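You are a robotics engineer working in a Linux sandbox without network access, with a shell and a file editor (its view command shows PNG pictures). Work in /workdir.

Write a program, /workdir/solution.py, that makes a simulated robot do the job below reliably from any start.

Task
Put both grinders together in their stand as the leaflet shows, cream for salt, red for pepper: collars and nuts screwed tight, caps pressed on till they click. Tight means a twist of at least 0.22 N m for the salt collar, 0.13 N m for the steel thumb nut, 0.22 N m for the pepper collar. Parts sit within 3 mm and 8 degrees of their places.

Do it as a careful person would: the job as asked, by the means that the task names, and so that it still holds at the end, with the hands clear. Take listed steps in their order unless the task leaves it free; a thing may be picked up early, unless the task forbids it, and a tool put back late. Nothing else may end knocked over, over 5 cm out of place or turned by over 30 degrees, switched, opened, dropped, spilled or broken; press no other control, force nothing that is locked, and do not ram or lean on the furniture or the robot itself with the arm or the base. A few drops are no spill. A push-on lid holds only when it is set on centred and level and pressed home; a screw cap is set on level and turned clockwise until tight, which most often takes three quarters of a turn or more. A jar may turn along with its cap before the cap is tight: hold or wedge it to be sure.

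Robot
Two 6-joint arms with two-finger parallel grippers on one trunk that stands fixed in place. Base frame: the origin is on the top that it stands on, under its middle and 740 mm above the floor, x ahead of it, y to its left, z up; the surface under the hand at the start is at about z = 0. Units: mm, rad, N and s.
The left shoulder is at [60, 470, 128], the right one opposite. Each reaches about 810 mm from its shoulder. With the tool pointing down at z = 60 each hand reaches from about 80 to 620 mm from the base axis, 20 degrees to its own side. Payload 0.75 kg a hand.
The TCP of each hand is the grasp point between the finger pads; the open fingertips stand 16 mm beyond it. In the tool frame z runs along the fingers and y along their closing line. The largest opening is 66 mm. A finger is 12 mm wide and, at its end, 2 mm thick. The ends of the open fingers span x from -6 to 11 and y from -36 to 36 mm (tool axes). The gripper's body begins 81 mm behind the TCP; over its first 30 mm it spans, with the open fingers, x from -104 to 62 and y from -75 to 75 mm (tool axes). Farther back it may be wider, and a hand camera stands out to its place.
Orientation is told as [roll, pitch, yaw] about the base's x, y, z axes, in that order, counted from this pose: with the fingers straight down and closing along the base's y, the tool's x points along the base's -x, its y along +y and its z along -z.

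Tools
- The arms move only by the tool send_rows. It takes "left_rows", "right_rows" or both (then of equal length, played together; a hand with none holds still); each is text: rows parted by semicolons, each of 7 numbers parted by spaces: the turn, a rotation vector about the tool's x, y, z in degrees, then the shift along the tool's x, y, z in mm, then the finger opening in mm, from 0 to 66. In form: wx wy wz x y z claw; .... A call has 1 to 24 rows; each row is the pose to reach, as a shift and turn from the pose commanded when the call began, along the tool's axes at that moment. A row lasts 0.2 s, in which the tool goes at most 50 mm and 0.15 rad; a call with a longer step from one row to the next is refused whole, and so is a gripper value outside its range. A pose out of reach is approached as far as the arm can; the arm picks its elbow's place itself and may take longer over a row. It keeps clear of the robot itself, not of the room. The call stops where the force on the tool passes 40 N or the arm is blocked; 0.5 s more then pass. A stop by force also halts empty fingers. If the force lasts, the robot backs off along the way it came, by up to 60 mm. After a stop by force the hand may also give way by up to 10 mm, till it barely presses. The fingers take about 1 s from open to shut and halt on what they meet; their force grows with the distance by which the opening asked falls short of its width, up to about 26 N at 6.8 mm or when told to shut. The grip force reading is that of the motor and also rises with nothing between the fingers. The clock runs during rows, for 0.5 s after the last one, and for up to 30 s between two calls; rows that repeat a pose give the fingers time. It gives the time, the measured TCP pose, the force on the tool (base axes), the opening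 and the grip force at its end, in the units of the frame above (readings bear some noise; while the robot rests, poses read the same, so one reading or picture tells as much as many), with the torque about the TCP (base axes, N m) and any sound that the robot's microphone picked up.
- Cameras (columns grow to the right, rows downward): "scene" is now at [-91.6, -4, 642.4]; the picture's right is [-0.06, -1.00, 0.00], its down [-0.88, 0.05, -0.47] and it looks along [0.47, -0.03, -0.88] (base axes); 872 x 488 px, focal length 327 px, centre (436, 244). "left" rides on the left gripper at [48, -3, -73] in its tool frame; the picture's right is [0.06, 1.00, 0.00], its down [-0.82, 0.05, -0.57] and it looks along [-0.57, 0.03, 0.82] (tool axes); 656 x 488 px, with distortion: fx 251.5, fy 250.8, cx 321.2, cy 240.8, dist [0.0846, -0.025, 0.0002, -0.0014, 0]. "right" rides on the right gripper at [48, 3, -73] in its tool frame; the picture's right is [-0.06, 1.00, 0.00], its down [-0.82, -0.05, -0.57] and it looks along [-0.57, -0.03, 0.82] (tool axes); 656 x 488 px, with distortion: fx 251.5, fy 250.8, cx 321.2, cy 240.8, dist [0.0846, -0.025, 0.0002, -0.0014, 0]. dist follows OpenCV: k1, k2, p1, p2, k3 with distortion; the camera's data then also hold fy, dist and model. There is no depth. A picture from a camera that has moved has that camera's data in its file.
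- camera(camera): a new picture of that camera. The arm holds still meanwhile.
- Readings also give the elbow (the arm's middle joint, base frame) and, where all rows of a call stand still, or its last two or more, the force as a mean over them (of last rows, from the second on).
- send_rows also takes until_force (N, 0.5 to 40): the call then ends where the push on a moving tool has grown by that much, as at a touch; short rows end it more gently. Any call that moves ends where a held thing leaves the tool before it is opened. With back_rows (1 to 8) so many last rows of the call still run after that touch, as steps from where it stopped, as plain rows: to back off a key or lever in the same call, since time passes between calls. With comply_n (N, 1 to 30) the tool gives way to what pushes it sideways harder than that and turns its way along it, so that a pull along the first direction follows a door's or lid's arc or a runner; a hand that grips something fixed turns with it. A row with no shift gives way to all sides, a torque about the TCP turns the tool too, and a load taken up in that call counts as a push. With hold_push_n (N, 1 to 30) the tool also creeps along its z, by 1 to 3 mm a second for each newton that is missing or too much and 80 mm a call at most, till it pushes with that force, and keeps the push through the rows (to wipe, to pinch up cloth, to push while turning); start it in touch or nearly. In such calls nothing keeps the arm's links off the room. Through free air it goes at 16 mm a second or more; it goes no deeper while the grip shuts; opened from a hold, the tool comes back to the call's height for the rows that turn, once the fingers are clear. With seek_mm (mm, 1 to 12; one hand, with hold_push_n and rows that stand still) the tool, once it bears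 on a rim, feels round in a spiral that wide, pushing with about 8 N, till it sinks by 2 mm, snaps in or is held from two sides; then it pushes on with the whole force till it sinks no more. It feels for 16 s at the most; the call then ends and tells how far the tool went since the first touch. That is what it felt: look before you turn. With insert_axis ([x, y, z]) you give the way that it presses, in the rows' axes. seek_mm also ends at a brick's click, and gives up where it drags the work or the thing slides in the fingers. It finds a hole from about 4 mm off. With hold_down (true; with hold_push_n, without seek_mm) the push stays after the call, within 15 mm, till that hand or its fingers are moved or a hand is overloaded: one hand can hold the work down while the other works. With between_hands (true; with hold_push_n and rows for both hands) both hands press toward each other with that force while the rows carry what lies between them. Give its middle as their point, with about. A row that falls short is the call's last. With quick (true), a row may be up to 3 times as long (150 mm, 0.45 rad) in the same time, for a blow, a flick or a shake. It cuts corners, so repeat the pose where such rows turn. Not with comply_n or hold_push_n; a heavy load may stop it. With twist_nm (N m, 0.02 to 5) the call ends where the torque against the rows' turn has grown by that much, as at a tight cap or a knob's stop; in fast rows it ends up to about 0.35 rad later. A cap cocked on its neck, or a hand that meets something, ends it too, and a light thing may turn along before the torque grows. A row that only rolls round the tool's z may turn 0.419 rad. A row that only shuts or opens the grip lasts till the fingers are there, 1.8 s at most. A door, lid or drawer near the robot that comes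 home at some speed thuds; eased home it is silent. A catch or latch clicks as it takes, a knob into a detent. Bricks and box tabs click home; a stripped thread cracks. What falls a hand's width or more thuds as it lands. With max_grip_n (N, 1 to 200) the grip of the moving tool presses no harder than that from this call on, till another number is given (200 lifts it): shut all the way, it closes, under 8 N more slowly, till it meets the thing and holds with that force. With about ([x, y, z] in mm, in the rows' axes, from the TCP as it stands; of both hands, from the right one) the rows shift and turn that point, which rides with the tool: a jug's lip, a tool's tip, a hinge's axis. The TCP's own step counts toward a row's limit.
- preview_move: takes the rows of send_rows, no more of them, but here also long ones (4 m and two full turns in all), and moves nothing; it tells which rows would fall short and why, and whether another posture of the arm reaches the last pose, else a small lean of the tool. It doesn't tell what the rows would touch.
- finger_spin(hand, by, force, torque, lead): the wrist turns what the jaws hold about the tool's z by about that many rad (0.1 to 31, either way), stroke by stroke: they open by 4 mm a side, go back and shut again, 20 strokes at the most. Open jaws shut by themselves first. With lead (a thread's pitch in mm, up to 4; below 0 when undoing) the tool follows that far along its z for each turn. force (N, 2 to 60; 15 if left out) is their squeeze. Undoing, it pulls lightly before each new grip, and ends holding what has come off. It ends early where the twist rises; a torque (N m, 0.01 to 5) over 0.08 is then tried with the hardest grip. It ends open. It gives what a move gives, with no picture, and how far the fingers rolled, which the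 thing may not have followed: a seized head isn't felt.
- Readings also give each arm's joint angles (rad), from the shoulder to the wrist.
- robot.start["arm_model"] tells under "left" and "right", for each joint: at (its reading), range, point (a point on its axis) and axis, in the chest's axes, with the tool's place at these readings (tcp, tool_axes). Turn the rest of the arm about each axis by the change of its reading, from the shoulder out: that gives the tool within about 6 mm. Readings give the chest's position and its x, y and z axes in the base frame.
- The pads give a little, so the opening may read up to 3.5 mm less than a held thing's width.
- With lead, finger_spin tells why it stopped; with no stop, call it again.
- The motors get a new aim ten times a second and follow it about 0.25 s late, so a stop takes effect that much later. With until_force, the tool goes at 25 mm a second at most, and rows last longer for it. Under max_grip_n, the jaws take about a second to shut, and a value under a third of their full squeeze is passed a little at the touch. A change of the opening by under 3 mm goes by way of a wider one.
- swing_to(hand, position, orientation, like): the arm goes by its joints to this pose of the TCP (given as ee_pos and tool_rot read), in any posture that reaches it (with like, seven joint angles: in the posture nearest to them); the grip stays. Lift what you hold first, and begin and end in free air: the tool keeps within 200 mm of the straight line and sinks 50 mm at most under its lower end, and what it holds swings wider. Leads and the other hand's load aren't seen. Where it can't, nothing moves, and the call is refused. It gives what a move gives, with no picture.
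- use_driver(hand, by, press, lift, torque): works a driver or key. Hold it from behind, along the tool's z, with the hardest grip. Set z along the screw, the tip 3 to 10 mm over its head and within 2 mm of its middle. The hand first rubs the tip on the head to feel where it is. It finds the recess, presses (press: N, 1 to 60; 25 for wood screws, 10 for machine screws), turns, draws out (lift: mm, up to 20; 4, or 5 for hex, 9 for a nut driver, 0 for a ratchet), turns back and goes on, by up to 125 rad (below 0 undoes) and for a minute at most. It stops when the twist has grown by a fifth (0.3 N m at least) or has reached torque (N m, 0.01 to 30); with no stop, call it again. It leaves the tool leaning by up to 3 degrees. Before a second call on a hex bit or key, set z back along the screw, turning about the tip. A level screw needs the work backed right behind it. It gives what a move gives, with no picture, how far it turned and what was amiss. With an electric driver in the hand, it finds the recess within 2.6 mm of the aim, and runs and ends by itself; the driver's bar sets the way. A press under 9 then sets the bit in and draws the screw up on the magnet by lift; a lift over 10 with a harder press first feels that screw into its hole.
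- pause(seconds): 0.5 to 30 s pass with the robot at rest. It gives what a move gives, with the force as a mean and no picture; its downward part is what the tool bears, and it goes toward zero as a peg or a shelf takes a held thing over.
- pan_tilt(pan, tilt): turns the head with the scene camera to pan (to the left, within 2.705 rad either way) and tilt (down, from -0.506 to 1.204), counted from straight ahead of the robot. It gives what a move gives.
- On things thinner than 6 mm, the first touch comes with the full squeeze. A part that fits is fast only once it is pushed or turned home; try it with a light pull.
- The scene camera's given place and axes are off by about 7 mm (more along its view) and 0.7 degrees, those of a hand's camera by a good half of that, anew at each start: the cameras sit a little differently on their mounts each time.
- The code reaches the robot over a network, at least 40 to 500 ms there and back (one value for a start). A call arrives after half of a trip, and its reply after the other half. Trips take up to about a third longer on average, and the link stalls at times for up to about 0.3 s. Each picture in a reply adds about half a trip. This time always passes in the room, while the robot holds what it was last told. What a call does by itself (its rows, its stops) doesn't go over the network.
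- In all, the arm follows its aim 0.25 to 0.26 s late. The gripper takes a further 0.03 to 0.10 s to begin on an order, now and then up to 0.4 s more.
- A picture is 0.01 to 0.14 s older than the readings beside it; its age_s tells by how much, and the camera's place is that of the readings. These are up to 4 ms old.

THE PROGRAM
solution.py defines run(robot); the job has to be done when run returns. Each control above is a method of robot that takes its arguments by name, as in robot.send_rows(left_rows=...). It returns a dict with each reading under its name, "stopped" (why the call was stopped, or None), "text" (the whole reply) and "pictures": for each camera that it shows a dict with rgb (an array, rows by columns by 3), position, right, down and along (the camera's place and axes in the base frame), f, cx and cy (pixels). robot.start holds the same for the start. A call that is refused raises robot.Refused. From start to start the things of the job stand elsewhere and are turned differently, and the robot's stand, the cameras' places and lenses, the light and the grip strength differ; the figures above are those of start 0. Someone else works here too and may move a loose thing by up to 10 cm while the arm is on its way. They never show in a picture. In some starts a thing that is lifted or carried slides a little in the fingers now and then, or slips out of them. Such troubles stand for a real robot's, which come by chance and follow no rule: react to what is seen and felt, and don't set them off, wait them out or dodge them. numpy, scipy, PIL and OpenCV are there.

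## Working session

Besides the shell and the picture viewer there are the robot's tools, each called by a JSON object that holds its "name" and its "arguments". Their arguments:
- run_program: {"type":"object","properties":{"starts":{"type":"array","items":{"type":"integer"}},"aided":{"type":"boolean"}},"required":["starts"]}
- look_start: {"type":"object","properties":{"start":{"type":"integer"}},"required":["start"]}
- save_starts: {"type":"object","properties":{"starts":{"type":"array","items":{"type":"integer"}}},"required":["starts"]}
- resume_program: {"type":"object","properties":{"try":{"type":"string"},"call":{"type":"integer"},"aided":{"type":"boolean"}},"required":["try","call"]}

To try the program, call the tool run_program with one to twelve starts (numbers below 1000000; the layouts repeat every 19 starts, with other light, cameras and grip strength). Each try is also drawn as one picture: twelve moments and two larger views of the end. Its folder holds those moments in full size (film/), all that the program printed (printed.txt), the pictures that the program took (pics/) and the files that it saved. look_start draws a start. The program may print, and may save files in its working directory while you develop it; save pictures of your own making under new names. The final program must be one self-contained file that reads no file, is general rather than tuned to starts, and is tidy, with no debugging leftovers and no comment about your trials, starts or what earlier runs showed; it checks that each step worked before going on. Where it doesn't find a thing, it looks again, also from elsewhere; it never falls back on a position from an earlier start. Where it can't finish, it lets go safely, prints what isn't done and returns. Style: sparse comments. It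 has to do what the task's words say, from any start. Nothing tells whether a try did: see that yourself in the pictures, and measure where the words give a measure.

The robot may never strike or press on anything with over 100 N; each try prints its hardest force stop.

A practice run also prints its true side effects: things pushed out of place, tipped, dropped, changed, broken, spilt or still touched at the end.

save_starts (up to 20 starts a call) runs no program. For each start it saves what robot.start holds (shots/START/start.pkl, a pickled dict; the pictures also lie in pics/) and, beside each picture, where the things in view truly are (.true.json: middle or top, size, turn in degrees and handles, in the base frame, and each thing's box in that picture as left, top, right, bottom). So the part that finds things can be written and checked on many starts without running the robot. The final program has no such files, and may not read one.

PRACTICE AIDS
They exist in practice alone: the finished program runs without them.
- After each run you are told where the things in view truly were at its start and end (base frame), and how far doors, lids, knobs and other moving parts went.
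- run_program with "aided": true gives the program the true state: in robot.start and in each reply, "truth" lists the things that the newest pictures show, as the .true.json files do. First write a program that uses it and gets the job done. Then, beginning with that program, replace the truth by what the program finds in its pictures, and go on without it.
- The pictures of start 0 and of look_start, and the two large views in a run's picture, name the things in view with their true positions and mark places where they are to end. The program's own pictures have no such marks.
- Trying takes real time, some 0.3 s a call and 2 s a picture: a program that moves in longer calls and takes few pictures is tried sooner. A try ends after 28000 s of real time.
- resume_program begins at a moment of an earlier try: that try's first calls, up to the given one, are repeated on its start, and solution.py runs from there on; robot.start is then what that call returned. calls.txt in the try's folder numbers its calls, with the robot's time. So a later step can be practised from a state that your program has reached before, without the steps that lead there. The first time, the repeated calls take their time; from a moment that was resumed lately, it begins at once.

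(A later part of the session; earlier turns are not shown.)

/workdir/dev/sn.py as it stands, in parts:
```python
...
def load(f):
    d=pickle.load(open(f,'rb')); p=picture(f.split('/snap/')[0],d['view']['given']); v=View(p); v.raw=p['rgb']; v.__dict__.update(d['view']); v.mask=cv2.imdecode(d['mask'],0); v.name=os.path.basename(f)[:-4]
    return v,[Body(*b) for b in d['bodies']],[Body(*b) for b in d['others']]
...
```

```bash
cd /workdir; sed -n 1,420p src/c_job.py
```

```text
ORDER = ['jar', 'seal', 'collar', 'spring', 'ring', 'cone', 'head', 'washer', 'nut', 'cap']
TRAY, RIBS, PLATE, WELLS_APART = 4., 11., 12., 104.
# Height of the fingertips over a held part's foot, and the opening that then reads.
HOLD = dict(jar=44, seal=-2, collar=1, spring=2, ring=7, cone=6, head=14, washer=-1.3, nut=2, cap=6)
WIDTH = dict(jar=51, seal=46.4, collar=49.5, spring=10.5, ring=28.3, cone=15.2, head=49.3, washer=16, nut=19.6, cap=39.3)
# Where a part sits between the fingers, along the tool's x; screwed ones sit on the wrist's axis.
PAD = dict(collar=-.7, nut=-.7, seal=3, washer=3)
# Heights over the jar's foot at which a part's foot meets its guide, is past it, rests when set on, and belongs.
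ENTRY = dict(jar=16, seal=77, collar=78, spring=125, ring=87, cone=125, head=125, washer=125, nut=126, cap=121)
PAST = dict(jar=5, seal=68, collar=74.5, spring=90, ring=84.6, cone=98, head=85, washer=121, nut=125.3, cap=120)
SEAT = dict(jar=0, seal=62, collar=66, spring=82.5, ring=82.5, cone=92.5, head=83, washer=114, nut=118, cap=114)
REST = dict(SEAT, seal=63, collar=72.5, washer=119, nut=123.8, cap=117)
# Twist for tightening, rad a row while doing so, and the most strokes that it may take.
# Under the push the fingertips slide down the nut onto the head, whose drag takes up to 0.11 N m of the twist.
TIGHTEN = dict(collar=(.27, .025, 12), nut=(.29, .04, 28))
PUSH = 28
SWEEP = 1.45
SHOULDER, WRIST = (1,), (3, 4)
PROBES = (0, 0, 0, 0, .8, -.8, 0, 1.3, -1.3, 0, .8, -.8, 2, -2)


class Grinder:
    """One set of parts with the arm that builds it."""

    def __init__(self, name, colour, arm):
        self.name, self.arm, self.well = name, arm, None
        hues = dict(jar=name, seal='orange', collar=colour, head=colour, cap=colour)
        self.blank = {kind: Body(kind, hues.get(kind, 'grey')) for kind in ORDER}
        self.stack, self.loose, self.spots, self.shunned = [], {}, [], []
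        self.pending = None     # the part that is set on but not yet found to sit right
        self.hint = None        # where a missing part was last

    def guides(self):
        """The parts that the next one is centred on."""
        kinds = ('collar', 'head') if len(self.stack) > 2 else ('jar',)
        return [body for body in self.stack if body.kind in kinds] or [self.well]

    def crown(self):
        """What shows best of the grinder from above."""
        return [self.well, *(body for body in self.stack if body.radius > 20)][-1]

    def parts(self):
        return [body for body in (self.well, *self.stack, self.pending) if body is not None]

    def point(self, height):
        """On the grinder's axis, this far over the jar's foot."""
        return np.r_[self.well.at[:2], PLATE + height]

    def top(self):
        return max(body.at[2] + body.height for body in self.parts()) - PLATE

    def shift(self, shift):
        for body in self.parts():
            body.at[:2] += shift[:2]

    def level(self):
        """Height of the pending part's foot over the jar's."""
        return self.pending.at[2] - PLATE

    def foot(self):
        """The held part's foot, counted from the jar's."""
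        return apply(self.arm.T, self.arm.held.at) - self.point(0)

    def field(self):
        """Corners of this arm's half of the table."""
        return ((0, 20), (350, 440)) if self.arm.side > 0 else ((0, -440), (350, -20))


class Job:
    def __init__(self, robot):
        self.robot = robot
        self.grinders = [Grinder('salt', 'cream', Arm(robot, 'left')), Grinder('pepper', 'red', Arm(robot, 'right'))]

    def bodies(self, *but):
        return [body for g in self.grinders for body in (*g.parts(), *g.loose.values()) if body not in but]

    def plate(self):
        """The stand's plate, whose lettering can pass for small parts."""
        return [Body('plate', 'wood', g.well.at) for g in self.grinders]

    # Finding things

    def survey(self):
        """Finds the cameras' mounts, the arms' errors, the stand and the parts."""
        for g in self.grinders:
            arm = g.arm
            for x, y in ((200, 250), (140, 280), (240, 300)):
                arm.swing(upright((x, y * arm.side, 220)))
                arm.mount, found = find_mount(arm.look(), arm.given_mount, arm.width)
                note('mount', gap(arm.mount, arm.given_mount), found)  # D
                if found > .6:
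                    break
            else:
                raise Failed(f'the {arm.name} camera does not show its fingers')
        picture = self.robot.start['pictures']['scene']
        for attempt in range(4):
            if self.overview(View(picture)) and self.tour():
                return
            for g in self.grinders:
                g.arm.go(upright((310, (280 + 20 * attempt) * g.arm.side, 250)))
            picture = self.robot.camera(camera='scene')['pictures']['scene']
        raise Failed('the stand and the parts cannot be made out')

    def overview(self, scene):
        """Rough places of the wells and the large parts."""
        wells = self.pair([search([scene], Body('well', 'wood'), (50, -200), (350, 200), [0])] * 2, .25)
        for g, well in zip(self.grinders, wells):
            g.well, g.loose = well.copy(well.at * [1, 1, 0]), {}
            large = [g.blank[kind] for kind in ('collar', 'head', 'seal', 'cap', 'ring')]
            for _, body in identify([scene], large, *g.field(), [TRAY], wells):
                if body:
                    g.loose[body.kind] = body.copy([*body.at[:2], RIBS if body.kind == 'seal' else TRAY])
        return wells and all(len(g.loose) > 2 for g in self.grinders)

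    @staticmethod
    def pair(found, least):
        """The best two finds that stand as the stand's wells do, left one first."""
        pairs = [(s + t, [a, b]) for s, a in found[0] for t, b in found[1]
                 if min(s, t) > least and abs(norm((a.at - b.at)[:2]) - WELLS_APART) < 9 and a.at[1] > b.at[1]]
        return max(pairs, key=lambda item: item[0], default=(0, []))[1]

    def tour(self):
        """Looks at trays and stand from many postures; tells whether the pictures agree."""
        views = []
        for g in self.grinders:
            arm, side = g.arm, g.arm.side
            tray, stand = np.mean([body.at for body in g.loose.values()], 0) * [1, 1, 0], g.well.at
            for at, yaw in ((tray + [40, 10 * side, 170], 0), (tray + [-80, 0, 140], 0), (tray + [-60, -10 * side, 150], -1.3),
                            (tray + [-85, -60 * side, 120], 0), (stand + [0, -40 * side, 150], -1.2),
                            (stand + [20, -20 * side, 110], -.3), (stand + [10, 0, 190], .3), (tray + [10, -20 * side, 140], .7)):
                arm.go(upright(at, yaw * side))
                views.append(arm.look())
            arm.go(upright(tray + [0, 30 * side, 170]))
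        for g in self.grinders:
            g.arm.error[:] = 0
        for view in views:
            view.T = view.arm.true(view.q) @ view.arm.mount
        sightings = calibrate([g.arm for g in self.grinders], views, self.bodies())
        for view in views: snap(view, self.bodies(), 'survey')  # D
        for g in self.grinders:
            marks = [mark for arm, mark, miss in sightings if arm is g.arm and miss < 6]
            note('calibration', len(marks), marks.count(g.well), np.array(sorted(m for a, _, m in sightings if a is g.arm))[::-4], np.degrees(g.arm.error[:6]))  # D
            if len(marks) < 12 or marks.count(g.well) < 3:
                return False
        for g in self.grinders:
            mine = [view for view in views if view.arm is g.arm and abs(view.eye[1]) > 130]
            g.loose = {body.kind: body for body in self.confirmed(mine, g.loose.values())}
            rest = [g.blank[kind] for kind in ORDER if kind not in g.loose]
            for score, body in identify(mine, rest, *g.field(), [TRAY, RIBS], self.bodies() + self.plate()):
                if body:
                    g.loose[body.kind] = self.settled(body)
                    note(body.kind, body.at, score)  # D
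            g.spots = [body.at.copy() for body in g.loose.values() if body.radius > 12 and body.kind != 'seal']
        return True

    def confirmed(self, views, bodies):
        """Those of the bodies that the views show in their places."""
        scores = [sight(views, body, 2, others=self.bodies(body))[1] for body in bodies]
        note('confirmed', [(body.kind, round(float(score), 2)) for body, score in zip(bodies, scores)])  # D
        return [body for body, score in zip(bodies, scores) if score > .42]

    @staticmethod
    def settled(body):
        """The body standing upright on the nearest level that can bear it."""
        z = body.at[2]
        return body.copy([*body.at[:2], RIBS if z > 7.5 and HOLD[body.kind] < 0 else TRAY if z > 1.2 else 0], Z)

    def views_of(self, arm, places, level):
        """Pictures from above these places, or from as near as the arm gets."""
        views, home = [], np.array([190, 240 * arm.side, level])
        for x, y in places:
            wish = np.array([np.clip(x, 90, 300), np.clip(y * arm.side, -40, 380) * arm.side, level])
            goals = (upright(wish + share * (home - wish)) for share in (0, .2, .4, .7))
            self.travel(arm, next((goal for goal in goals if arm.reaches(goal)), upright(home)))
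            views.append(arm.look())
        return views

    def candidates(self, g, kind):
        """Yields places where the part may stand: as last seen, round about there, then anywhere on this side."""
        arm, blank = g.arm, g.blank[kind]
        if kind in g.loose:
            yield g.loose[kind]
            g.hint = g.loose.pop(kind).at[:2]
        areas = [(*g.field(), grid([110, 240], np.array([110, 220, 330]) * arm.side), [])]
        if g.hint is not None:
            places = g.hint + np.array([[50, 45], [-40, 45], [-40, -45], [50, -45]])
            areas.insert(0, (g.hint - 125, g.hint + 125, places, self.plate()))
        for low, high, places, barred in areas:
            views = self.views_of(arm, places, 150 if blank.radius < 12 else 190)
            others = self.confirmed(views, list(g.loose.values())) + self.bodies(*g.loose.values())
            found = search(views, blank, low, high, [TRAY, RIBS] if HOLD[kind] < 0 else [TRAY], others + barred)
            note('find', kind, [(round(float(s), 2), b.at) for s, b in found])  # D
            for view in views: snap(view, [b for _, b in found], 'find_' + kind)  # D
            yield from (self.settled(body) for score, body in found[:3] if score > .3)

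    def find_stand(self, g):
        """Searches for the stand, with what is in it, round its last place; the idle hand looks."""
        idle = next(other for other in self.grinders if other is not g)
        middle = np.mean([each.well.at[:2] for each in self.grinders], 0)
        crowns, views, found = [each.crown() for each in self.grinders], [], []
        self.park(g)
        for shifts in ([(-30, 50), (60, 30)], [(-70, -10), (20, -20), (110, -10)]):
            if not found:
                views += self.views_of(idle.arm, middle + np.array(shifts) * [1, idle.arm.side], 140 + max(crown.at[2] for crown in crowns))
                found = self.pair([search(views, crown, crown.at[:2] - 125, crown.at[:2] + 125, [crown.at[2]]) for crown in crowns], .3)
                note('find stand', [b.at for b in found], 'was', [b.at for b in crowns])  # D
                for view in views: snap(view, found, 'find_stand')  # D
        for each, shift in [(each, seen.at - crown.at) for each, crown, seen in zip(self.grinders, crowns, found)]:
            each.shift(shift)
        self.park(idle)
        if not found:
            raise Failed('the stand cannot be found')

    # Moving

    def travel(self, arm, goal):
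        """Goes to the goal over whatever stands on the way."""
        if arm.adrift:
            arm.relax()
        T = arm.T
        a, b = T[:3, 3], goal[:3, 3]
        below = TIP if arm.held is None else max(TIP, arm.held.at[2])
        top = max([15.] + [body.at[2] + body.height for g in self.grinders if g.arm is arm for body in g.loose.values()])
        for body in self.bodies():
            share = np.clip((body.at - a)[:2] @ (b - a)[:2] / max((b - a)[:2] @ (b - a)[:2], 1), 0, 1)
            if norm((a + share * (b - a) - body.at)[:2]) < body.radius + 70:
                top = max(top, body.at[2] + body.height)
        level = top + below + 22
        first = [shifted(T, Z * (level - a[2]))] if a[2] < level - 5 else []
        last = [shifted(goal, Z * (level - b[2]))] if b[2] < level - 5 else []
        arm.go(*first, *last, goal)

    def park(self, g):
        self.travel(g.arm, upright((190, 240 * g.arm.side, 150)))

    @staticmethod
    def aim(arm, foot, yaw=0.):
        """Tool pose that holds the part upright with its foot here."""
        R = turn(Z * yaw) @ DOWN
        R = onto(R @ arm.held.axis, Z) @ R
        return pose(foot - R @ arm.held.at, R)

    def lower(self, arm, base, heights, yaw=0., push=6, free=None):
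        """Takes the held part down through these heights over the base; tells whether something bears it."""
        for height in heights:
            arm.go(self.aim(arm, base + Z * height, yaw), free=free)
            foot = apply(arm.T, arm.held.at) - base
            note('   foot', foot, 'for', height, 'F', arm.force[2])  # D
            if arm.force[2] > push and foot[2] > height or foot[2] > height + 6:
                return True
        return False

    # Picking up

    def clearance(self, T, opening, part):
        """Least gap between the hand at this pose and the things round the part."""
        corners = FINGER[[1, 2, 7, 0, 1]] + Y * (opening / 2 + 2)
        points = np.concatenate([np.linspace(a, b, 10) for a, b in zip(corners, corners[1:])])
        points = apply(T, np.r_[points, points * [1, -1, 1], grid([-20, 30], [-70, 70], [-78]), [[62, 0, -65]]])
        gaps = [np.maximum(norm((points - body.at)[:, :2], axis=1) - outer, points[:, 2] - body.at[2] - top).min()
                for body in self.bodies(part) for _, outer, _, top in body.tubes]
        return min(gaps)

    @staticmethod
    def hold(part, yaw):
        """Height for the fingertips over the part's foot; they pass under it only beside its ribs."""
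        if HOLD[part.kind] > 0:
            return HOLD[part.kind]
        if part.at[2] != RIBS:
            return -.3
        beside = abs(yaw) < .45 or part.kind == 'seal' and not .6 < abs(yaw) < 1.45
        return HOLD[part.kind] if beside else .6

    def grasp(self, part, R):
        """Tool pose that has the part between the fingertips."""
        height = self.hold(part, yaw_of(R)) + 3 + 5 * norm(np.cross(R[:, 2], part.axis))
        return pose(part.point(height) - R @ [PAD.get(part.kind, 1.5), 0, TIP - 3], R)

    def plan(self, g, part, opening):
        """The tool's turn for the best grasp within reach, if there is one."""
        arm, options = g.arm, []
        for yaw in np.radians(np.arange(-105, 106, 15)):
            for lean in (0, .2, .35):
                T = self.grasp(part, onto(Z, part.axis) @ turn(Z * yaw) @ DOWN @ turn(Y * lean))
                cost = abs(yaw + .1 * arm.side) + 10 * lean + max(8 - self.clearance(T, opening, part), 0)
                cost += .5 * (self.hold(part, yaw) - HOLD[part.kind]) + sum(1.5 for bad in g.shunned if abs(yaw - bad) < .5)
                options.append((cost, len(options), T))
        for _, _, T in sorted(options)[:36]:
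            if arm.reaches(shifted(T, Z * 70), shifted(T, [-2, 4 * arm.side, -3])):
                return T[:3, :3]

    def pick(self, g, kind):
        """Ends with the part held squarely, by way of the tray where only a slanted grasp reaches it."""
        for _ in range(3):
            self.seize(g, kind)
            if np.arccos(-g.arm.held.axis[2]) < (.1 if kind in TIGHTEN else .4):
                return
            self.set_down(g)
        raise Failed(f'the {kind} cannot be held squarely')

    def approach(self, g, kind, opening):
        """Ends with the open hand over the part; returns the part as seen from there and the tool's turn."""
        arm = g.arm
        for part in self.candidates(g, kind):
            R = self.plan(g, part, opening)
            if R is None:
                continue
            arm.opening = 66
            # The spring's outline is true only along its axis.
            aside = -40 * R[:, 0] * (kind == 'spring')
            self.travel(arm, shifted(self.grasp(part, R), aside + Z * (part.height - HOLD[kind] + 28)))
            view = arm.look()
            seen, score, _ = sight([view], part, 14, .5, self.bodies(part))
            note('pick', g.name, kind, part.at, seen.at - part.at, score, 'yaw', yaw_of(R), 'lean', np.arccos(-R[2, 2]))  # D
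            snap(view, [seen], 'over_' + kind)  # D
            if score > (.33 if kind in ('jar', 'spring') else .42):
                g.loose[kind] = seen.copy([*seen.at[:2], part.at[2]])
                return g.loose[kind], R
        raise Failed(f'the {kind} cannot be found within reach')

    def seize(self, g, kind):
        arm, opening = g.arm, min(2 * g.blank[kind].radius + 13, 66)
        part, R = self.approach(g, kind, opening)
        goal = self.grasp(part, R)
        arm.opening = opening
        arm.go(*[shifted(goal, Z * 30)] * (kind == 'spring'), shifted(goal, Z * 7))
        arm.go(goal)
        if gap(arm.T, goal)[2] > 1.2:
            arm.go(goal)
        if norm(gap(goal, arm.T)[:2]) > 1.2:
            arm.go(shifted(goal, Z * gap(arm.T, goal)[2]), free=WRIST)
        miss = gap(arm.T, goal)[:3]  # D
        arm.grip(0)
        if not WIDTH[kind] - 1.5 < arm.width < 1.045 * WIDTH[kind] + 1:
            note('bad grip', arm.width, miss)  # D
            snap(arm.look(), [part], 'bad_' + kind)  # D
            g.shunned.append(yaw_of(R))
            arm.grip(opening)
            raise Failed(f'the {kind} was not gripped well')
        seen, score = part, 0
        view = arm.look()
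        if kind != 'spring':
            seen, score, _ = sight([view], part, 4, .5, self.bodies(part))
        arm.take(seen if score > .4 else part)
        arm.held.at[1] *= .5 * (score > .4)
        note('gripped', arm.width, 'miss', miss, 'seen', seen.at - part.at, 'in hand', arm.held.at, score)  # D
        snap(view, [arm.held.carried(arm.T)], 'grip_' + kind)  # D
        del g.loose[kind]

    def set_down(self, g):
        """Stands the held part on a free place of its tray."""
        arm = g.arm

        def room(spot):
            return min(norm((body.at - spot)[:2]) - body.radius for body in self.bodies())

        places = [(spot, yaw) for spot in sorted(g.spots, key=room, reverse=True) for yaw in (0, -.8 * arm.side, .8 * arm.side)]
        for spot, yaw in places:
            if room(spot) > arm.held.radius + 8 and arm.reaches(self.aim(arm, spot + Z * 60, yaw), self.aim(arm, spot, yaw)):
                break
        else:
            raise Failed(f'there is no room to put the {arm.held.kind} down')
        self.travel(arm, self.aim(arm, spot + Z * 10, yaw))
        self.lower(arm, spot, np.arange(2, -14, -3), yaw, 3.5)
        part = arm.held.carried(arm.T)
        note('set down', part.at, spot)  # D
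        g.loose[part.kind] = part.copy([*part.at[:2], TRAY], Z)
        self.release(arm)

    @staticmethod
    def release(arm):
        """Lets go and draws the fingers off the part."""
        arm.loosen(4 if arm.width < 18 else 7)
        arm.go(shifted(arm.T, -14 * arm.T[:3, 2]))

    # Putting together

    def inspect(self, g, reach):
        """Measures the held part and the grinder in one picture; returns how well the grinder shows."""
        arm = g.arm
        view, T = arm.look(), arm.T
        part, held = arm.held.carried(T), 0
        if part.kind != 'spring':
            small = part.radius < 12
            slides = grid([0], [0], span(6, .5)) if small else grid(span(4, 1), [0], span(10, 1))
            cost = .02 * abs(slides[:, 0]) + (.02 if small else .008) * abs(slides[:, 2])
            slides = slides @ T[:3, :3].T
            part.at += slides[np.argmax(match([view], [part], slides) - cost)]
            (part,), held, _ = fit([view], [part], (.6, .6, .3 if small else .5), .02)
            arm.held = part.carried(inverse(T))
        guides = g.guides()
        others = [part] + self.bodies(*guides)
        shifts = grid(span(reach, .7), span(reach, .7), [0])
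        start = shifts[np.argmax(match([view], guides, shifts, others) - .03 * (shifts ** 2).sum(1) / reach ** 2)]
        seen, found, _ = fit([view], guides, (reach / 2, reach / 2, .3), others=others, start=start, reaches=(2, 2, 1.5, 1.5))
        tag = 'far' if reach > 5 else 'near'  # D
        note('inspect', tag, arm.width, 'in hand', arm.held.at, arm.held.axis, held, 'target', seen[0].at - guides[0].at, found)  # D
        snap(view, [part, *seen], tag + '_' + part.kind, others[1:])  # D
        if found > .35:
            g.shift(seen[0].at - guides[0].at)
        return found

    def hover(self, g):
        """Carries the held part to where the grinder is seen to stand."""
        arm = g.arm
        aside = np.array([20, 55 * arm.side, 0]) * (arm.held.radius > 12)
        for _ in range(3):
            self.travel(arm, self.aim(arm, g.point(max(other.top() for other in self.grinders) + 20) + aside))
            if self.inspect(g, 13) > .35:
                return arm.go(*[self.aim(arm, g.point(height)) for height in (g.top() + 19, ENTRY[arm.held.kind] + 13)])
            self.find_stand(g)
        raise Failed('the grinder is not where it seemed')

    def insert(self, g, kind):
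        """Brings the held part down onto its seat, lifting and aiming anew wherever it catches."""
        arm, entry, doubted = g.arm, ENTRY[kind], False
        self.hover(g)
        for probe in PROBES:
```

```bash
cd /workdir; sed -n 420,650p src/c_job.py; cat dev/tail.py dev/x6.py
```

```text
        for probe in PROBES:
            # The shoulder alone lowers the part, which keeps the other joints from slipping sideways.
            swing = arm.jacobian(arm.q, g.point(entry))[:3, 1]

            def target(level):
                return g.point(entry) + probe * arm.T[:3, 0] + swing / swing[2] * (level - entry)

            arm.go(self.aim(arm, target(entry + 6)))
            if self.inspect(g, 3) < (.2 if kind == 'jar' else .27) and not doubted:
                doubted = True
                self.hover(g)
                continue
            for _ in range(3):
                goal = target(g.foot()[2])
                note('   off', apply(arm.T, arm.held.at) - goal, g.foot()[2], 'probe', probe)  # D
                if norm(apply(arm.T, arm.held.at) - goal) < .7:
                    break
                arm.go(self.aim(arm, goal), free=WRIST)
            if not self.lower(arm, g.point(0), (entry - 3, entry - 7), free=SHOULDER):
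                if g.foot()[2] > REST[kind] + 9:
                    arm.go(self.aim(arm, g.point(REST[kind] + 5)), until_force=14)
                if g.foot()[2] < REST[kind] + 10 and (kind != 'washer' or g.foot()[2] > REST[kind]):
                    depth = 4 if kind == 'washer' else 12
                    self.lower(arm, g.point(0), np.arange(min(g.foot()[2] - 3, REST[kind]), REST[kind] - depth, -3))
            note('peck', kind, g.foot(), 'rest', REST[kind])  # D
            if g.foot()[2] < PAST[kind]:
                break
            entry = min(g.foot()[2], ENTRY[kind])
        else:
            raise Failed(f'the {kind} does not go on')
        g.pending = g.blank[kind].copy(g.point(REST[kind]))
        if kind == 'cap' and not arm.clicked:
            arm.bear(15, 3)
        if kind == 'washer':
            # The fingers cannot open inside the head's rim, so the washer slides down the last of the shaft.
            for _ in range(3):
                low = g.crown().point(g.crown().height)[2] + 2.3 - apply(arm.T, Z * TIP)[2]
                note('   tips', apply(arm.T, Z * TIP)[2] - PLATE)  # D
                if low < 1:
                    break
                arm.go(shifted(arm.T, Z * low), free=SHOULDER)

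    def measure(self, g, depth):
        """Looks for the pending part within this depth of its level and notes that; tells whether it shows."""
        view, part, guides = g.arm.look(), g.pending, g.guides()
        others = self.bodies(*guides, part)
        shifts = grid(span(5.6, .8), span(5.6, .8), span(depth, .8))
        scores = match([view], [part], shifts, others + guides) + match([view], guides, shifts * [1, 1, 0], others + [part])
        best = shifts[np.argmax(scores - .002 * norm(shifts, axis=1))]
        seen, found, _ = fit([view], [part.copy(part.at + Z * best[2]), *guides], (3, 3, .3), others=others, start=best * [1, 1, 0])
        if found > .33:
            g.shift(seen[0].at - part.at)
        (seen,), score, _ = fit([view], seen[:1], (.4, .4, 3), .04, others=others + guides)
        note('measure', g.name, part.kind, seen.at - g.point(0), seen.axis, score, 'group', found, best, 'seat', SEAT[part.kind])  # D
        snap(view, [seen], 'measure_' + part.kind, g.stack)  # D
        faint = part.kind in ('jar', 'spring')
        if score < (.36 if faint else .4 if part.kind in TIGHTEN else .45) or seen.at[2] - PLATE < SEAT[part.kind] - (4 if faint else 2.2):
            return False
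        part.at[2] = seen.at[2]
        return True

    def screw(self, g, kind):
        """Turns the part down its thread stroke by stroke, then tightens it; the push keeps the jar from turning."""
        arm, (twist, step, strokes) = g.arm, TIGHTEN[kind]
        stiff = last = False
        for stroke in range(strokes):
            if stroke or arm.held is None:
                arm.loosen(7 if kind == 'nut' else 11)
                arm.roll(yaw_of(arm.T) - SWEEP, .41)
                self.measure(g, 4)
                if stroke > 7 and g.level() > REST[kind] - .8:
                    g.loose[kind], g.pending = g.pending, None
                    self.release(arm)
                    raise Failed(f'the {kind} does not take its thread')
                last = not last and g.level() < SEAT[kind] + (2.5 if stiff else .5)
                if not self.regrip(g, g.pending.copy(g.point(max(g.level(), SEAT[kind]))), last):
                    last = False
                    continue
            start = yaw_of(arm.T)
            if last:
                arm.bear(PUSH, 7)
                note('tighten at', arm.force)  # D
                tight = arm.roll(24 * step, step, twist_nm=twist)
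                note('tighten', start - yaw_of(arm.T), g.foot(), 'F', arm.force, 'T', arm.torque * 100, arm.width, tight)  # D
                if tight or arm.torque[2] > twist + .02:
                    return
            else:
                near = g.level() < SEAT[kind] + 2.5
                arm.bear(11 if near else 8, 2)
                stiff = arm.roll(start + SWEEP, .13 if near else .25, twist_nm=.08)
                note('turn', start - yaw_of(arm.T), g.foot(), 'F', arm.force, 'T', arm.torque * 100, arm.width, stiff)  # D
        raise Failed(f'the {kind} does not get tight')

    def regrip(self, g, part, last):
        """Grips the screwed part again; for its last turn the collar is held by its cup, the fingertips on its shoulder."""
        arm, cup = g.arm, last and part.kind == 'collar'
        goal = shifted(self.grasp(part, turn(Z * SWEEP) @ DOWN), Z * (24 if cup else 3 if part.kind == 'collar' else 1 - last))
        if not cup and arm.width < WIDTH[part.kind] + 4:
            arm.grip(WIDTH[part.kind] + 9)
        for _ in range(2):
            if norm(gap(goal, arm.T)[:3]) > 1:
                arm.go(goal)
        if cup:
            arm.grip(45.5)
            arm.go(shifted(goal, -Z * 11))
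            note('cup', apply(arm.T, Z * TIP) - part.at, arm.force)  # D
        arm.grip(0)
        arm.take(part)
        note('regrip', arm.width, arm.held.at)  # D
        return abs(arm.width - (40 if cup else WIDTH[part.kind])) < 2.5

    def press(self, g):
        """Presses the cap home with the closed fingertips."""
        arm, top = g.arm, REST['cap'] + g.pending.height

        def above(height):
            return upright(g.point(top + height + TIP) + X * 3)

        arm.go(shifted(arm.T, Z * max(above(14)[2, 3] - arm.T[2, 3], 0)), above(14))
        self.measure(g, 6)
        arm.grip(0)
        arm.go(above(4))
        arm.go(above(-3))
        for push in (12, 20, 26, 31):
            arm.bear(push, 2)
            note('press', push, apply(arm.T, Z * TIP) - g.point(0), arm.force, arm.clicked)  # D
            if arm.clicked:
                break
        arm.relax()

    def judge(self, g):
        """Looks from above what has become of the pending part; tells whether it sits in its place."""
        arm, part, kind, levels = g.arm, g.pending, g.pending.kind, []
        height = max(g.top(), REST[kind] + part.height) + 30
        lift = shifted(arm.T, Z * max(PLATE + height - arm.T[2, 3], 0))
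        arm.opening = 66
        for yaw, more in ((np.clip(yaw_of(lift), -1, 1), 0), (-.7 * arm.side, 10), (.5 * arm.side, 20)):
            arm.go(*[lift] * (not more), upright(g.point(height + more), yaw))
            part.at[2] = PLATE + SEAT[kind] + 3
            if self.measure(g, 6 if not more else 10):
                levels.append(g.level())
                if g.level() - SEAT[kind] < (1.5 if kind == 'cap' else 2.4):
                    return True
        if not levels:
            g.hint, g.pending = g.well.at[:2].copy(), None
            return False
        part.at[2] = PLATE + np.median(levels)
        if kind not in ('collar', 'nut', 'cap') or g.level() > PAST[kind] + 1.5:
            g.loose[kind], g.pending = part, None
        return False

    def recover(self, g, kind):
        """Frees the hand after a mishap and finds out whether the part is on the grinder."""
        arm = g.arm
        if arm.lost:
            at, arm.held, arm.opening = apply(arm.T, arm.held.at), None, arm.span + 4
            g.hint = at[:2]
            if g.pending is None and norm((at - g.well.at)[:2]) < 15:
                g.pending = g.blank[kind].copy(g.point(REST[kind]))
        if g.pending is not None:
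            self.release(arm)
            self.judge(g)
        elif arm.held is not None:
            self.set_down(g)

    def mount(self, g, kind):
        """Does one step of the leaflet for one grinder."""
        g.shunned, g.hint, tight = [], None, kind not in TIGHTEN
        for attempt in range(6):
            try:
                if attempt:
                    self.recover(g, kind)
                if g.pending is None:
                    tight, g.arm.clicked = kind not in TIGHTEN, False
                    self.pick(g, kind)
                    self.insert(g, kind)
                    if kind in ('collar', 'nut', 'cap'): checkpoint(self, g.name + kind + 'down')  # D
                if not tight:
                    self.screw(g, kind)
                    tight = True
                if g.arm.held is not None:
                    self.release(g.arm)
                if kind == 'cap' and not g.arm.clicked:
                    self.press(g)
                if not self.judge(g):
                    tight, g.arm.clicked = kind not in TIGHTEN, False
                    raise Failed(f'the {kind} does not sit in its place')
                break
            except Failed as why:
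                note('MISHAP', why)  # D
                trouble = why
        else:
            raise trouble
        g.stack.append(g.pending.copy(g.point(SEAT[kind])))
        g.pending = None
        self.park(g)

    def withdraw(self):
        """Puts down what is still held and takes the hands away."""
        for g in self.grinders:
            for _ in range(2):
                try:
                    if g.arm.lost:
                        g.arm.held = None
                    elif g.pending is not None:
                        self.release(g.arm)
                    elif g.arm.held is not None:
                        self.set_down(g)
                    g.arm.opening = 66
                    self.park(g)
                    break
                except Failed as why:
                    print(f'While drawing back: {why}.')


def run(robot):
    job = Job(robot)
    try:
        job.survey()
        for kind in ORDER:
            for g in job.grinders:
                job.mount(g, kind)
    except Failed as why:
        print(f'Stopped: {why}.')
        job.withdraw()
    for g in job.grinders:
        missing = ORDER[len(g.stack):]
        print(f'The {g.name} grinder ' + (f'still lacks: {", ".join(missing)}.' if missing else 'is assembled.'))


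# ---- practice harness ----
import pickle as _pk, time as _tm, glob as _gl, os as _os
np.set_printoptions(precision=1,suppress=True,linewidth=200,floatmode='fixed')
_S=dict(t=0.,n=0)
def _f(x):
    if isinstance(x,(float,np.floating)): return f'{x:.2f}'
    if isinstance(x,np.ndarray) and x.size==3 and abs(norm(x)-1)<1e-6: return 'ax'+str(np.degrees(x[:2]))
    return str(x)
def note(*a):
    with open('notes.txt','a') as f: f.write(f"{_S['t']:.0f} "+' '.join(map(_f,a))+'\n')
def snap(view,bodies,tag,others=()):
    _S['n']+=1; _os.makedirs('snap',exist_ok=True); name=f"snap/{_S['t']:06.1f}_{_S['n']%100:02d}_{view.arm.name[0] if hasattr(view,'arm') else 's'}_{tag}"
    d={k:v for k,v in view.__dict__.items() if k not in('image','flow','mask','arm')}
    if hasattr(view,'arm'): d['mount']=view.arm.mount
    _pk.dump(dict(view=d,mask=cv2.imencode('.png',view.mask)[1],bodies=[(b.kind,b.hue,b.at,b.axis) for b in bodies],others=[(b.kind,b.hue,b.at,b.axis) for b in others]),open(name+'.pkl','wb'))
def trace(arm,what,n,stopped):
    with open('trace.txt','a') as f: f.write(' '.join([f"{_S['t']:.2f}",arm.name,what,str(n),str(int(bool(stopped)))]+[f'{v:.5f}' for v in (*arm.command,*arm.q,*arm.way,*arm.force,*arm.torque,arm.width)])+'\n')
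class _Proxy:
    def __init__(s,r): s._r=r; s.start=r.start; s.Refused=r.Refused
    def __getattr__(s,k):
        f=getattr(s._r,k)
        def g(**kw):
            r=f(**kw)
            if 'time' in r: _S['t']=r['time']
            _S['last']=r
            snd=[l for l in r.get('text','').split('\n') if 'sound' in l or 'hear' in l]
            if snd: note('SOUND',snd)
            return r
        return g
class _P(_pk.Pickler):
    def persistent_id(s,o):
        if isinstance(o,_Proxy): return 'robot'
        if isinstance(o,type) and globals().get(o.__name__) is o and o.__name__ in('Job','Grinder','Arm','Body','View'): return o.__name__
class _U(_pk.Unpickler):
    def persistent_load(s,k): return _S['robot'] if k=='robot' else globals()[k]
def checkpoint(job,tag):
    with open(f"ck_{_S['t']:.1f}_{tag}.pkl",'wb') as f: _P(f).dump(job)
    note('CK',tag)
def resumed(robot):
    _S['robot']=r=_Proxy(robot); _S['t']=robot.start.get('time',-1)
    if _S['t']==0: return r,None
    C=[_U(open(f,'rb')).load() for f in _gl.glob('/workdir/runs/0*/ck_*.pkl') if abs(float(f.split('/ck_')[1].split('_')[0])-_S['t'])<.11]
    job=min(C,key=lambda j:sum(norm(g.arm.angles-np.array(robot.start[g.arm.name+'_joint angles'])[Arm.JOINTS]) for g in j.grinders))
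    for g in job.grinders:
        for k,v in dict(pending=None,hint=None).items(): g.__dict__.setdefault(k,v)
        for k,v in dict(clicked=False,span=0.).items(): g.arm.__dict__.setdefault(k,v)
        g.arm.read(robot.start)
    for g in job.grinders:
        for b in job.bodies()+list(g.blank.values())+[g.arm.held]*(g.arm.held is not None): b.__init__(b.kind,b.hue,b.at,b.axis)
    return r,job
def run(robot):
    robot,job=resumed(robot)
    try:
        if job is None:
            job=Job(robot); job.survey(); job.grinders[1].arm.grip(66); checkpoint(job,'survey')
        for i,kind in enumerate(ORDER):
            for g in job.grinders:
                if len(g.stack)==i: job.mount(g,kind); checkpoint(job,g.name+kind)
    except Failed as e: print('Stopped:',e); job.withdraw()
    for g in job.grinders: print(g.name,ORDER[len(g.stack):])
```

```bash
cd /workdir; for s in 14 16 18 20; do echo "=== $s"; grep -n -E "MISHAP|STOP|wedged|tighten|find|preview" runs/020_start$s/notes.txt | cut -c1-220 | tail -22; done
```

```text
=== 14
1470:1226 preview [  63.4 -361.1   20.9] 1.31  row 1, 2 (row 1: the arm would meet the robot's body; short by 15.0 mm and 0.105 rad; no clear posture reaches the last pose from here)
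1471:1226 preview [  63.4 -365.1   20.9] -1.31  row 1, 2 (row 1: the arm would meet the robot's body; short by 22.0 mm and 0.157 rad; no clear posture reaches the last pose from here)
1472:1226 preview [  62.8 -361.0   20.9] 1.57  row 1, 2 (row 1: the arm would meet the robot's body; short by 8.0 mm and 0.07 rad; no clear posture reaches the last pose from here)
1473:1226 preview [  67.0 -363.1   21.1] -0.00  row 1, 2 (row 1: the arm would meet the robot's body; short by 31.0 mm and 0.052 rad; no clear posture reaches the last pose from here)
1474:1226 preview [  66.8 -362.0   21.1] 0.26  row 1, 2 (row 1: the arm would meet the robot's body; short by 28.0 mm and 0.07 rad; no clear posture reaches the last pose from here)
1475:1226 preview [  62.3 -361.1   20.9] 1.83  row 1, 2 (row 1: the arm would meet the robot's body; short by 18.0 mm and 0.175 rad; no clear posture reaches the last pose from here)
1476:1226 preview [  66.8 -364.1   21.1] -0.26  row 1, 2 (row 1: the arm would meet the robot's body; short by 34.0 mm and 0.087 rad; no clear posture reaches the last pose from here)
1477:1226 preview [  66.4 -361.0   21.1] 0.52  row 1, 2 (row 1: the arm would meet the robot's body; short by 28.0 mm and 0.087 rad; no clear posture reaches the last pose from here)
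1478:1226 preview [  66.4 -365.1   21.1] -0.52  row 1, 2 (row 1: the arm would meet the robot's body; short by 36.0 mm and 0.122 rad; no clear posture reaches the last pose from here)
1479:1226 preview [  65.8 -360.1   21.1] 0.79  row 1, 2 (row 1: the arm would meet the robot's body; short by 22.0 mm and 0.105 rad; no clear posture reaches the last pose from here)
1482:1236 STOP stopped in row 4 (right hand): the arm was blocked (upper arm on something outside); the c F [ 1.2  2.9 -0.2] T [-4.0  5.0  4.0]
1483:1237 MISHAP the right arm was stopped
1486:1242 STOP stopped in row 4 (right hand): the arm was blocked (upper arm on something outside); the c F [ 0.0  0.9 -0.6] T [-5.0 -1.0 -1.0]
1487:1243 MISHAP the right arm was stopped
1490:1248 STOP stopped in row 4 (right hand): the arm was blocked (upper arm on something outside); the c F [-0.1  1.8 -1.0] T [-7.0 -1.0  2.0]
1491:1248 MISHAP the right arm was stopped
1494:1254 STOP stopped in row 4 (right hand): the arm was blocked (upper arm on something outside); the c F [-0.5  1.3 -1.3] T [-7.0  1.0 -1.0]
1495:1254 MISHAP the right arm was stopped
1498:1259 STOP stopped in row 4 (right hand): the arm was blocked (upper arm on something outside); the c F [0.7 0.1 0.7] T [-6.0 -2.0  0.0]
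1499:1260 MISHAP the right arm was stopped
1502:1265 STOP stopped in row 4 (right hand): the arm was blocked (upper arm on something outside); the c F [-0.7 -1.4 -1.1] T [-9.0  1.0  0.0]
1503:1266 MISHAP the right arm was stopped
=== 16
752:831 preview [  68.6 -347.1   20.9] -1.31  row 1, 2 (row 1: the arm would meet the robot's body; short by 7.0 mm and 0.052 rad; no clear posture reaches the last pose from here)
753:831 preview [  68.1 -343.0   20.9] 1.57  row 2 (row 2: the arm would meet the robot's body; short by 17.0 mm and 0.0 rad; no clear posture reaches the last pose from here; it does with the tool turned by [0.0, -0
754:831 preview [  72.2 -345.1   21.1] -0.00  row 1, 2 (row 1: the arm would meet the robot's body; short by 19.0 mm and 0.035 rad; no clear posture reaches the last pose from here)
755:831 preview [  72.1 -344.0   21.1] 0.26  row 1, 2 (row 1: the arm would meet the robot's body; short by 15.0 mm and 0.035 rad; no clear posture reaches the last pose from here)
756:831 preview [  68.1 -347.2   20.9] -1.57  row 1, 2 (row 1: the arm would meet the robot's body; short by 11.0 mm and 0.105 rad; no clear posture reaches the last pose from here)
757:831 preview [  67.6 -343.1   20.9] 1.83  row 1, 2 (row 1: the arm would meet the robot's body; short by 4.0 mm and 0.052 rad; no clear posture reaches the last pose from here)
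758:831 preview [  72.1 -346.2   21.1] -0.26  row 1, 2 (row 1: the arm would meet the robot's body; short by 20.0 mm and 0.052 rad; no clear posture reaches the last pose from here)
759:831 preview [  71.7 -343.0   21.1] 0.52  row 1, 2 (row 1: the arm would meet the robot's body; short by 11.0 mm and 0.035 rad; no clear posture reaches the last pose from here)
760:831 preview [  71.7 -347.2   21.1] -0.52  row 1, 2 (row 1: the arm would meet the robot's body; short by 22.0 mm and 0.07 rad; no clear posture reaches the last pose from here)
761:831 preview [  71.0 -342.2   21.1] 0.79  row 1, 2 (row 1: the arm would meet the robot's body; short by 7.0 mm and 0.035 rad; no clear posture reaches the last pose from here)
764:838 STOP stopped in row 5 (right hand): the arm was blocked (upper arm on something outside); the c F [ 0.5 -0.3 -1.3] T [-10.0   0.0   1.0]
765:838 MISHAP the right arm was stopped
768:843 STOP stopped in row 5 (right hand): the arm was blocked (upper arm on something outside); the c F [ 0.2  0.9 -0.1] T [-10.0   0.0  -2.0]
769:844 MISHAP the right arm was stopped
772:848 STOP stopped in row 5 (right hand): the arm was blocked (upper arm on something outside); the c F [-0.6 -0.5 -1.0] T [-9.0  0.0 -1.0]
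773:849 MISHAP the right arm was stopped
776:853 STOP stopped in row 5 (right hand): the arm was blocked (upper arm on something outside); the c F [-0.1  2.7 -0.7] T [-7.0  3.0 -1.0]
777:854 MISHAP the right arm was stopped
780:859 STOP stopped in row 5 (right hand): the arm was blocked (upper arm on something outside); the c F [-0.1 -0.1 -1.3] T [-9.0 -2.0 -2.0]
781:859 MISHAP the right arm was stopped
784:864 STOP stopped in row 5 (right hand): the arm was blocked (upper arm on something outside); the c F [ 0.3  1.0 -0.8] T [-6.0  4.0  4.0]
785:865 MISHAP the right arm was stopped
=== 18
863:1150 preview [  61.7 -353.2   20.9] 1.31  row 1, 2 (row 1: the arm would meet the robot's body; short by 9.0 mm and 0.07 rad; no clear posture reaches the last pose from here)
864:1150 preview [  61.7 -357.2   20.9] -1.31  row 1, 2 (row 1: the arm would meet the robot's body; short by 19.0 mm and 0.14 rad; no clear posture reaches the last pose from here)
865:1150 preview [  61.2 -353.1   20.9] 1.57  row 1, 2 (row 1: the arm would meet the robot's body; short by 6.0 mm and 0.052 rad; no clear posture reaches the last pose from here; it does with the tool turned by [-0.
866:1150 preview [  65.3 -355.2   21.1] -0.00  row 1, 2 (row 1: the arm would meet the robot's body; short by 28.0 mm and 0.052 rad; no clear posture reaches the last pose from here)
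867:1150 preview [  65.2 -354.1   21.1] 0.26  row 1, 2 (row 1: the arm would meet the robot's body; short by 26.0 mm and 0.07 rad; no clear posture reaches the last pose from here)
868:1150 preview [  60.7 -353.2   20.9] 1.83  row 1, 2 (row 1: the arm would meet the robot's body; short by 15.0 mm and 0.157 rad; no clear posture reaches the last pose from here)
869:1150 preview [  65.2 -356.3   21.1] -0.26  row 1, 2 (row 1: the arm would meet the robot's body; short by 30.0 mm and 0.07 rad; no clear posture reaches the last pose from here)
870:1150 preview [  64.8 -353.1   21.1] 0.52  row 1, 2 (row 1: the arm would meet the robot's body; short by 24.0 mm and 0.087 rad; no clear posture reaches the last pose from here)
871:1150 preview [  64.8 -357.3   21.1] -0.52  row 1, 2 (row 1: the arm would meet the robot's body; short by 32.0 mm and 0.105 rad; no clear posture reaches the last pose from here)
872:1150 preview [  64.1 -352.3   21.1] 0.79  row 1, 2 (row 1: the arm would meet the robot's body; short by 20.0 mm and 0.105 rad; no clear posture reaches the last pose from here)
875:1170 STOP stopped in row 5 (right hand): the arm was blocked (upper arm on something outside); the c F [-0.3 -0.5 -1.1] T [-7.0  6.0  2.0]
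876:1171 MISHAP the right arm was stopped
879:1178 STOP stopped in row 4 (right hand): the arm was blocked (upper arm on something outside); the c F [ 0.2 -0.9 -1.8] T [-9.0 -3.0  0.0]
880:1179 MISHAP the right arm was stopped
883:1186 STOP stopped in row 5 (right hand): the arm was blocked (upper arm on something outside); the c F [ 1.2  0.2 -0.8] T [-10.0   1.0   1.0]
884:1187 MISHAP the right arm was stopped
887:1194 STOP stopped in row 5 (right hand): the arm was blocked (upper arm on something outside); the c F [-0.1  0.4 -0.7] T [-8.0  1.0 -2.0]
888:1196 MISHAP the right arm was stopped
891:1203 STOP stopped in row 5 (right hand): the arm was blocked (upper arm on something outside); the c F [ 1.0 -0.2 -1.1] T [-10.0   1.0  -2.0]
892:1204 MISHAP the right arm was stopped
895:1211 STOP stopped in row 5 (right hand): the arm was blocked (upper arm on something outside); the c F [ 1.4  0.9 -0.9] T [0.0 2.0 1.0]
896:1212 MISHAP the right arm was stopped
=== 20
816:914 preview [  64.1 -365.1   20.9] -1.31  row 1, 2 (row 1: the arm would meet the robot's body; short by 29.0 mm and 0.209 rad; no clear posture reaches the last pose from here)
817:914 preview [  63.6 -361.0   20.9] 1.57  row 1, 2 (row 1: the arm would meet the robot's body; short by 12.0 mm and 0.105 rad; no clear posture reaches the last pose from here)
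818:914 preview [  67.7 -363.1   21.1] -0.00  row 1, 2 (row 1: the arm would meet the robot's body; short by 33.0 mm and 0.07 rad; no clear posture reaches the last pose from here)
819:914 preview [  67.6 -362.0   21.1] 0.26  row 1, 2 (row 1: the arm would meet the robot's body; short by 28.0 mm and 0.07 rad; no clear posture reaches the last pose from here)
820:914 preview [  63.6 -365.2   20.9] -1.57  row 1, 2 (row 1: the arm would meet the robot's body; short by 20.0 mm and 0.175 rad; no clear posture reaches the last pose from here)
821:914 preview [  63.0 -361.1   20.9] 1.83  row 1, 2 (row 1: the arm would meet the robot's body; short by 19.0 mm and 0.192 rad; no clear posture reaches the last pose from here)
822:914 preview [  67.6 -364.2   21.1] -0.26  row 1, 2 (row 1: the arm would meet the robot's body; short by 36.0 mm and 0.087 rad; no clear posture reaches the last pose from here)
823:914 preview [  67.1 -361.0   21.1] 0.52  row 1, 2 (row 1: the arm would meet the robot's body; short by 26.0 mm and 0.087 rad; no clear posture reaches the last pose from here)
824:914 preview [  67.1 -365.2   21.1] -0.52  row 1, 2 (row 1: the arm would meet the robot's body; short by 38.0 mm and 0.122 rad; no clear posture reaches the last pose from here)
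825:914 preview [  66.5 -360.2   21.1] 0.79  row 1, 2 (row 1: the arm would meet the robot's body; short by 21.0 mm and 0.105 rad; no clear posture reaches the last pose from here)
828:924 STOP stopped in row 4 (right hand): the arm was blocked (upper arm on something outside); the c F [-0.7  0.5 -1.3] T [-5.0 -1.0 -2.0]
829:925 MISHAP the right arm was stopped
832:930 STOP stopped in row 4 (right hand): the arm was blocked (upper arm on something outside); the c F [ 0.2  0.0 -0.1] T [-8.0  3.0  0.0]
833:931 MISHAP the right arm was stopped
836:936 STOP stopped in row 4 (right hand): the arm was blocked (upper arm on something outside); the c F [0.3 3.6 0.1] T [ 1.0 -1.0 -2.0]
837:936 MISHAP the right arm was stopped
840:941 STOP stopped in row 4 (right hand): the arm was blocked (upper arm on something outside); the c F [-0.7 -0.4 -0.5] T [-8.0  5.0  1.0]
841:942 MISHAP the right arm was stopped
844:947 STOP stopped in row 4 (right hand): the arm was blocked (upper arm on something outside); the c F [-0.1 -0.7 -1.1] T [-7.0  7.0  0.0]
845:948 MISHAP the right arm was stopped
848:953 STOP stopped in row 4 (right hand): the arm was blocked (upper arm on something outside); the c F [ 0.4  3.3 -0.7] T [-4.0  1.0  1.0]
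849:954 MISHAP the right arm was stopped
```

```bash
cd /workdir; for s in 14 16 19 21 22 24 25; do echo "=== $s"; grep -n -v preview runs/020_start$s/notes.txt | awk '/pepperwasher/{f=1} f' | grep -E -A0 "pick pepper nut|STOP|gripped|set down|miss" | cut -c1-220 | head -5; done; ls runs/020_start14; grep -n "blocked" runs/020_start14/calls.txt | head -3; tail -5 runs/020_start14/calls.txt | cut -c1-600
```

```text
=== 14
673:712 gripped 19.10 miss [ 0.0  0.4 -0.1] seen [0.1 0.0 0.7] in hand [-0.5 -0.0 18.8] 0.57
--
834:787 set down [243.3 158.7   6.4] [243.3 158.5   4.0]
--
840:796 gripped 19.10 miss [ 0.2  0.1 -0.0] seen [0.0 0.6 0.0] in hand [-1.5  0.0 17.8] 0.61
=== 16
607:630 gripped 19.50 miss [-1.0  1.2 -0.9] seen [ 0.1  0.3 -0.0] in hand [-2.6 -0.1 18.2] 0.67
--
711:810 STOP stopped in row 11 (left hand): the torque grew by the amount asked; the commanded pose is  F [0.1 1.5 0.3] T [ 0.0 -3.0 -6.0]
--
722:822 STOP stopped in row 4 (left hand): the torque grew by the amount asked; the commanded pose is n F [ 0.0 -0.3  2.3] T [-16.0 -10.0  -7.0]
=== 19
806:961 gripped 19.00 miss [0.9 0.3 0.5] seen [ 2.3  0.2 -0.1] in hand [-1.2  0.0 19.1] 0.65
--
913:1184 STOP stopped in row 6 (left hand): the torque grew by the amount asked; the commanded pose is n F [-0.1  0.4  0.2] T [-14.0  -8.0  -5.0]
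--
922:1199 STOP stopped in row 9 (left hand): the torque grew by the amount asked; the commanded pose is n F [-0.6  0.5  0.7] T [-10.0   2.0  -6.0]
=== 21
674:831 gripped 18.90 miss [-0.3  0.4  0.5] seen [1.1 0.6 0.1] in hand [-0.4 -0.0 19.0] 0.55
--
779:1045 STOP stopped in row 11 (left hand): the torque grew by the amount asked; the commanded pose is  F [-1.4  1.8 -0.6] T [-15.0   3.0  -1.0]
--
789:1060 STOP stopped in row 7 (left hand): the torque grew by the amount asked; the commanded pose is n F [-0.9  2.1  0.0] T [-14.0  -7.0  -4.0]
=== 22
647:622 gripped 19.20 miss [-0.7  0.7 -0.1] seen [ 0.2 -0.8  0.4] in hand [-2.3  0.1 17.7] 0.56
--
753:796 STOP stopped in row 9 (left hand): the torque grew by the amount asked; the commanded pose is n F [-1.2  0.4 -0.6] T [-8.0 -2.0 -1.0]
--
764:810 STOP stopped in row 13 (left hand): the torque grew by the amount asked; the commanded pose is  F [0.5 1.0 3.0] T [-18.0   2.0  -3.0]
=== 24
613:705 gripped 19.80 miss [ 0.4 -0.4 -1.0] seen [-0.4 -0.1  0.5] in hand [-0.8  0.0 17.8] 0.59
--
716:908 STOP stopped in row 9 (left hand): the torque grew by the amount asked; the commanded pose is n F [ 1.7 -1.7  0.6] T [ 6.0  7.0 -1.0]
--
728:924 STOP stopped in row 6 (left hand): the torque grew by the amount asked; the commanded pose is n F [-0.1  1.2  0.7] T [-19.0 -15.0  -5.0]
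=== 25
646:723 gripped 19.10 miss [-0.1  0.2  0.9] seen [-0.1 -0.2  0.1] in hand [-0.1  0.0 19.4] 0.65
--
746:917 STOP stopped in row 19 (left hand): the torque grew by the amount asked; the commanded pose is  F [-1.8  1.1  1.2] T [-17.0   1.0   0.0]
--
758:935 STOP stopped in row 8 (left hand): the torque grew by the amount asked; the commanded pose is n F [-0.4  0.9 -1.2] T [-13.0 -10.0  -1.0]
calls.txt
ck_1026.2_saltnutdown.pkl
ck_113.3_saltjar.pkl
ck_1226.1_saltnut.pkl
ck_140.1_pepperjar.pkl
ck_167.1_saltseal.pkl
ck_194.6_pepperseal.pkl
ck_214.6_saltcollardown.pkl
ck_311.8_saltcollar.pkl
ck_341.0_peppercollardown.pkl
ck_425.9_peppercollar.pkl
ck_453.2_saltspring.pkl
ck_481.2_pepperspring.pkl
ck_506.5_saltring.pkl
ck_530.7_pepperring.pkl
ck_556.4_saltcone.pkl
ck_582.6_peppercone.pkl
ck_610.9_salthead.pkl
ck_635.9_pepperhead.pkl
ck_679.6_saltwasher.pkl
ck_703.5_pepperwasher.pkl
ck_87.4_survey.pkl
film
film.png
notes.txt
pics
printed.txt
snap
solution.py
trace.txt
1236 1263.7 s preview_move
1237 1265.1 s send_rows
1238 1265.9 s swing_to
1239 1266.8 s send_rows
1240 1268.8 s send_rows
```

```bash
cd /workdir; grep -h "pick pepper nut" runs/0*/notes.txt | sort | uniq | cut -c1-160 | head -60; python3 - <<'E'
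import pickle
s=pickle.load(open('shots/0/start.pkl','rb'))
import pprint
pprint.pprint(s['arm_model']['right'])
E
```

```text
1139 pick pepper nut [180.6 -65.2 135.1] [-5.2 -4.9 -0.3] 0.42 yaw -0.00 lean 0.00
1225 pick pepper nut [  59.5 -345.4    4.0] [ 3.5  0.9 -0.2] 0.58 yaw 1.57 lean 0.20
1245 pick pepper nut [ 246.0 -351.2    4.0] [ 0.8  0.1 -0.1] 0.74 yaw -0.00 lean 0.00
382 pick pepper nut [  48.5 -342.6    4.0] [-0.4  1.1 -0.0] 0.52 yaw 1.31 lean 0.20
398 pick pepper nut [ 239.1 -193.2    4.0] [ 0.6 -0.6 -0.1] 0.64 yaw -0.00 lean 0.00
407 pick pepper nut [  61.0 -338.7    4.0] [ 1.4 -0.2 -0.0] 0.62 yaw 1.31 lean 0.20
421 pick pepper nut [ 250.2 -188.1    4.0] [ 0.6 -0.1 -0.2] 0.63 yaw -0.00 lean 0.00
434 pick pepper nut [  59.4 -350.9    4.0] [ 0.0 -0.6 -0.3] 0.50 yaw 1.57 lean 0.20
448 pick pepper nut [ 244.2 -345.2    4.0] [ 0.8  0.6 -0.4] 0.60 yaw -0.00 lean 0.00
921 pick pepper nut [  42.8 -341.0    4.0] [-0.3 -0.1 -0.2] 0.61 yaw 1.31 lean 0.20
936 pick pepper nut [ 232.5 -190.0    4.0] [-0.7 -0.5  0.0] 0.71 yaw -0.00 lean 0.00
{'at': [0.58434, -0.04224, 0.0, 1.66976, 0.0, 1.5303, 0.58085],
 'axis': [[0.0, 0.0, 1.0],
          [-0.5516, 0.8341, 0.0],
          [0.0, 0.0, 0.0],
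          [-0.5516, 0.8341, 0.0],
          [0.8328, 0.5507, -0.0566],
          [-0.5516, 0.8341, 0.0],
          [-0.0134, -0.0088, -0.9999]],
 'point': [[60.0, -470.0, -48.0],
           [60.0, -470.0, 0.0],
           [60.0, -470.0, 0.0],
           [99.0, -444.2, 302.3],
           [265.6, -334.0, 291.0],
           [348.9, -279.0, 285.3],
           [347.5, -279.9, 180.6]],
 'range': [[-3.05433, 3.05433],
           [-1.81514, 1.22173],
           [0.0, 0.0],
           [0.03491, 3.10669],
           [-3.05433, 3.05433],
           [-1.8326, 2.19911],
           [-3.05433, 3.05433]],
 'slides': [False, False, False, False, False, False, False],
 'tcp': [346.3, -280.7, 85.6],
 'tool_axes': [[-0.9999, -0.0026, 0.0127],
               [-0.0027, 1.0, -0.0088],
               [-0.0126, -0.0088, -0.9999]]}
```

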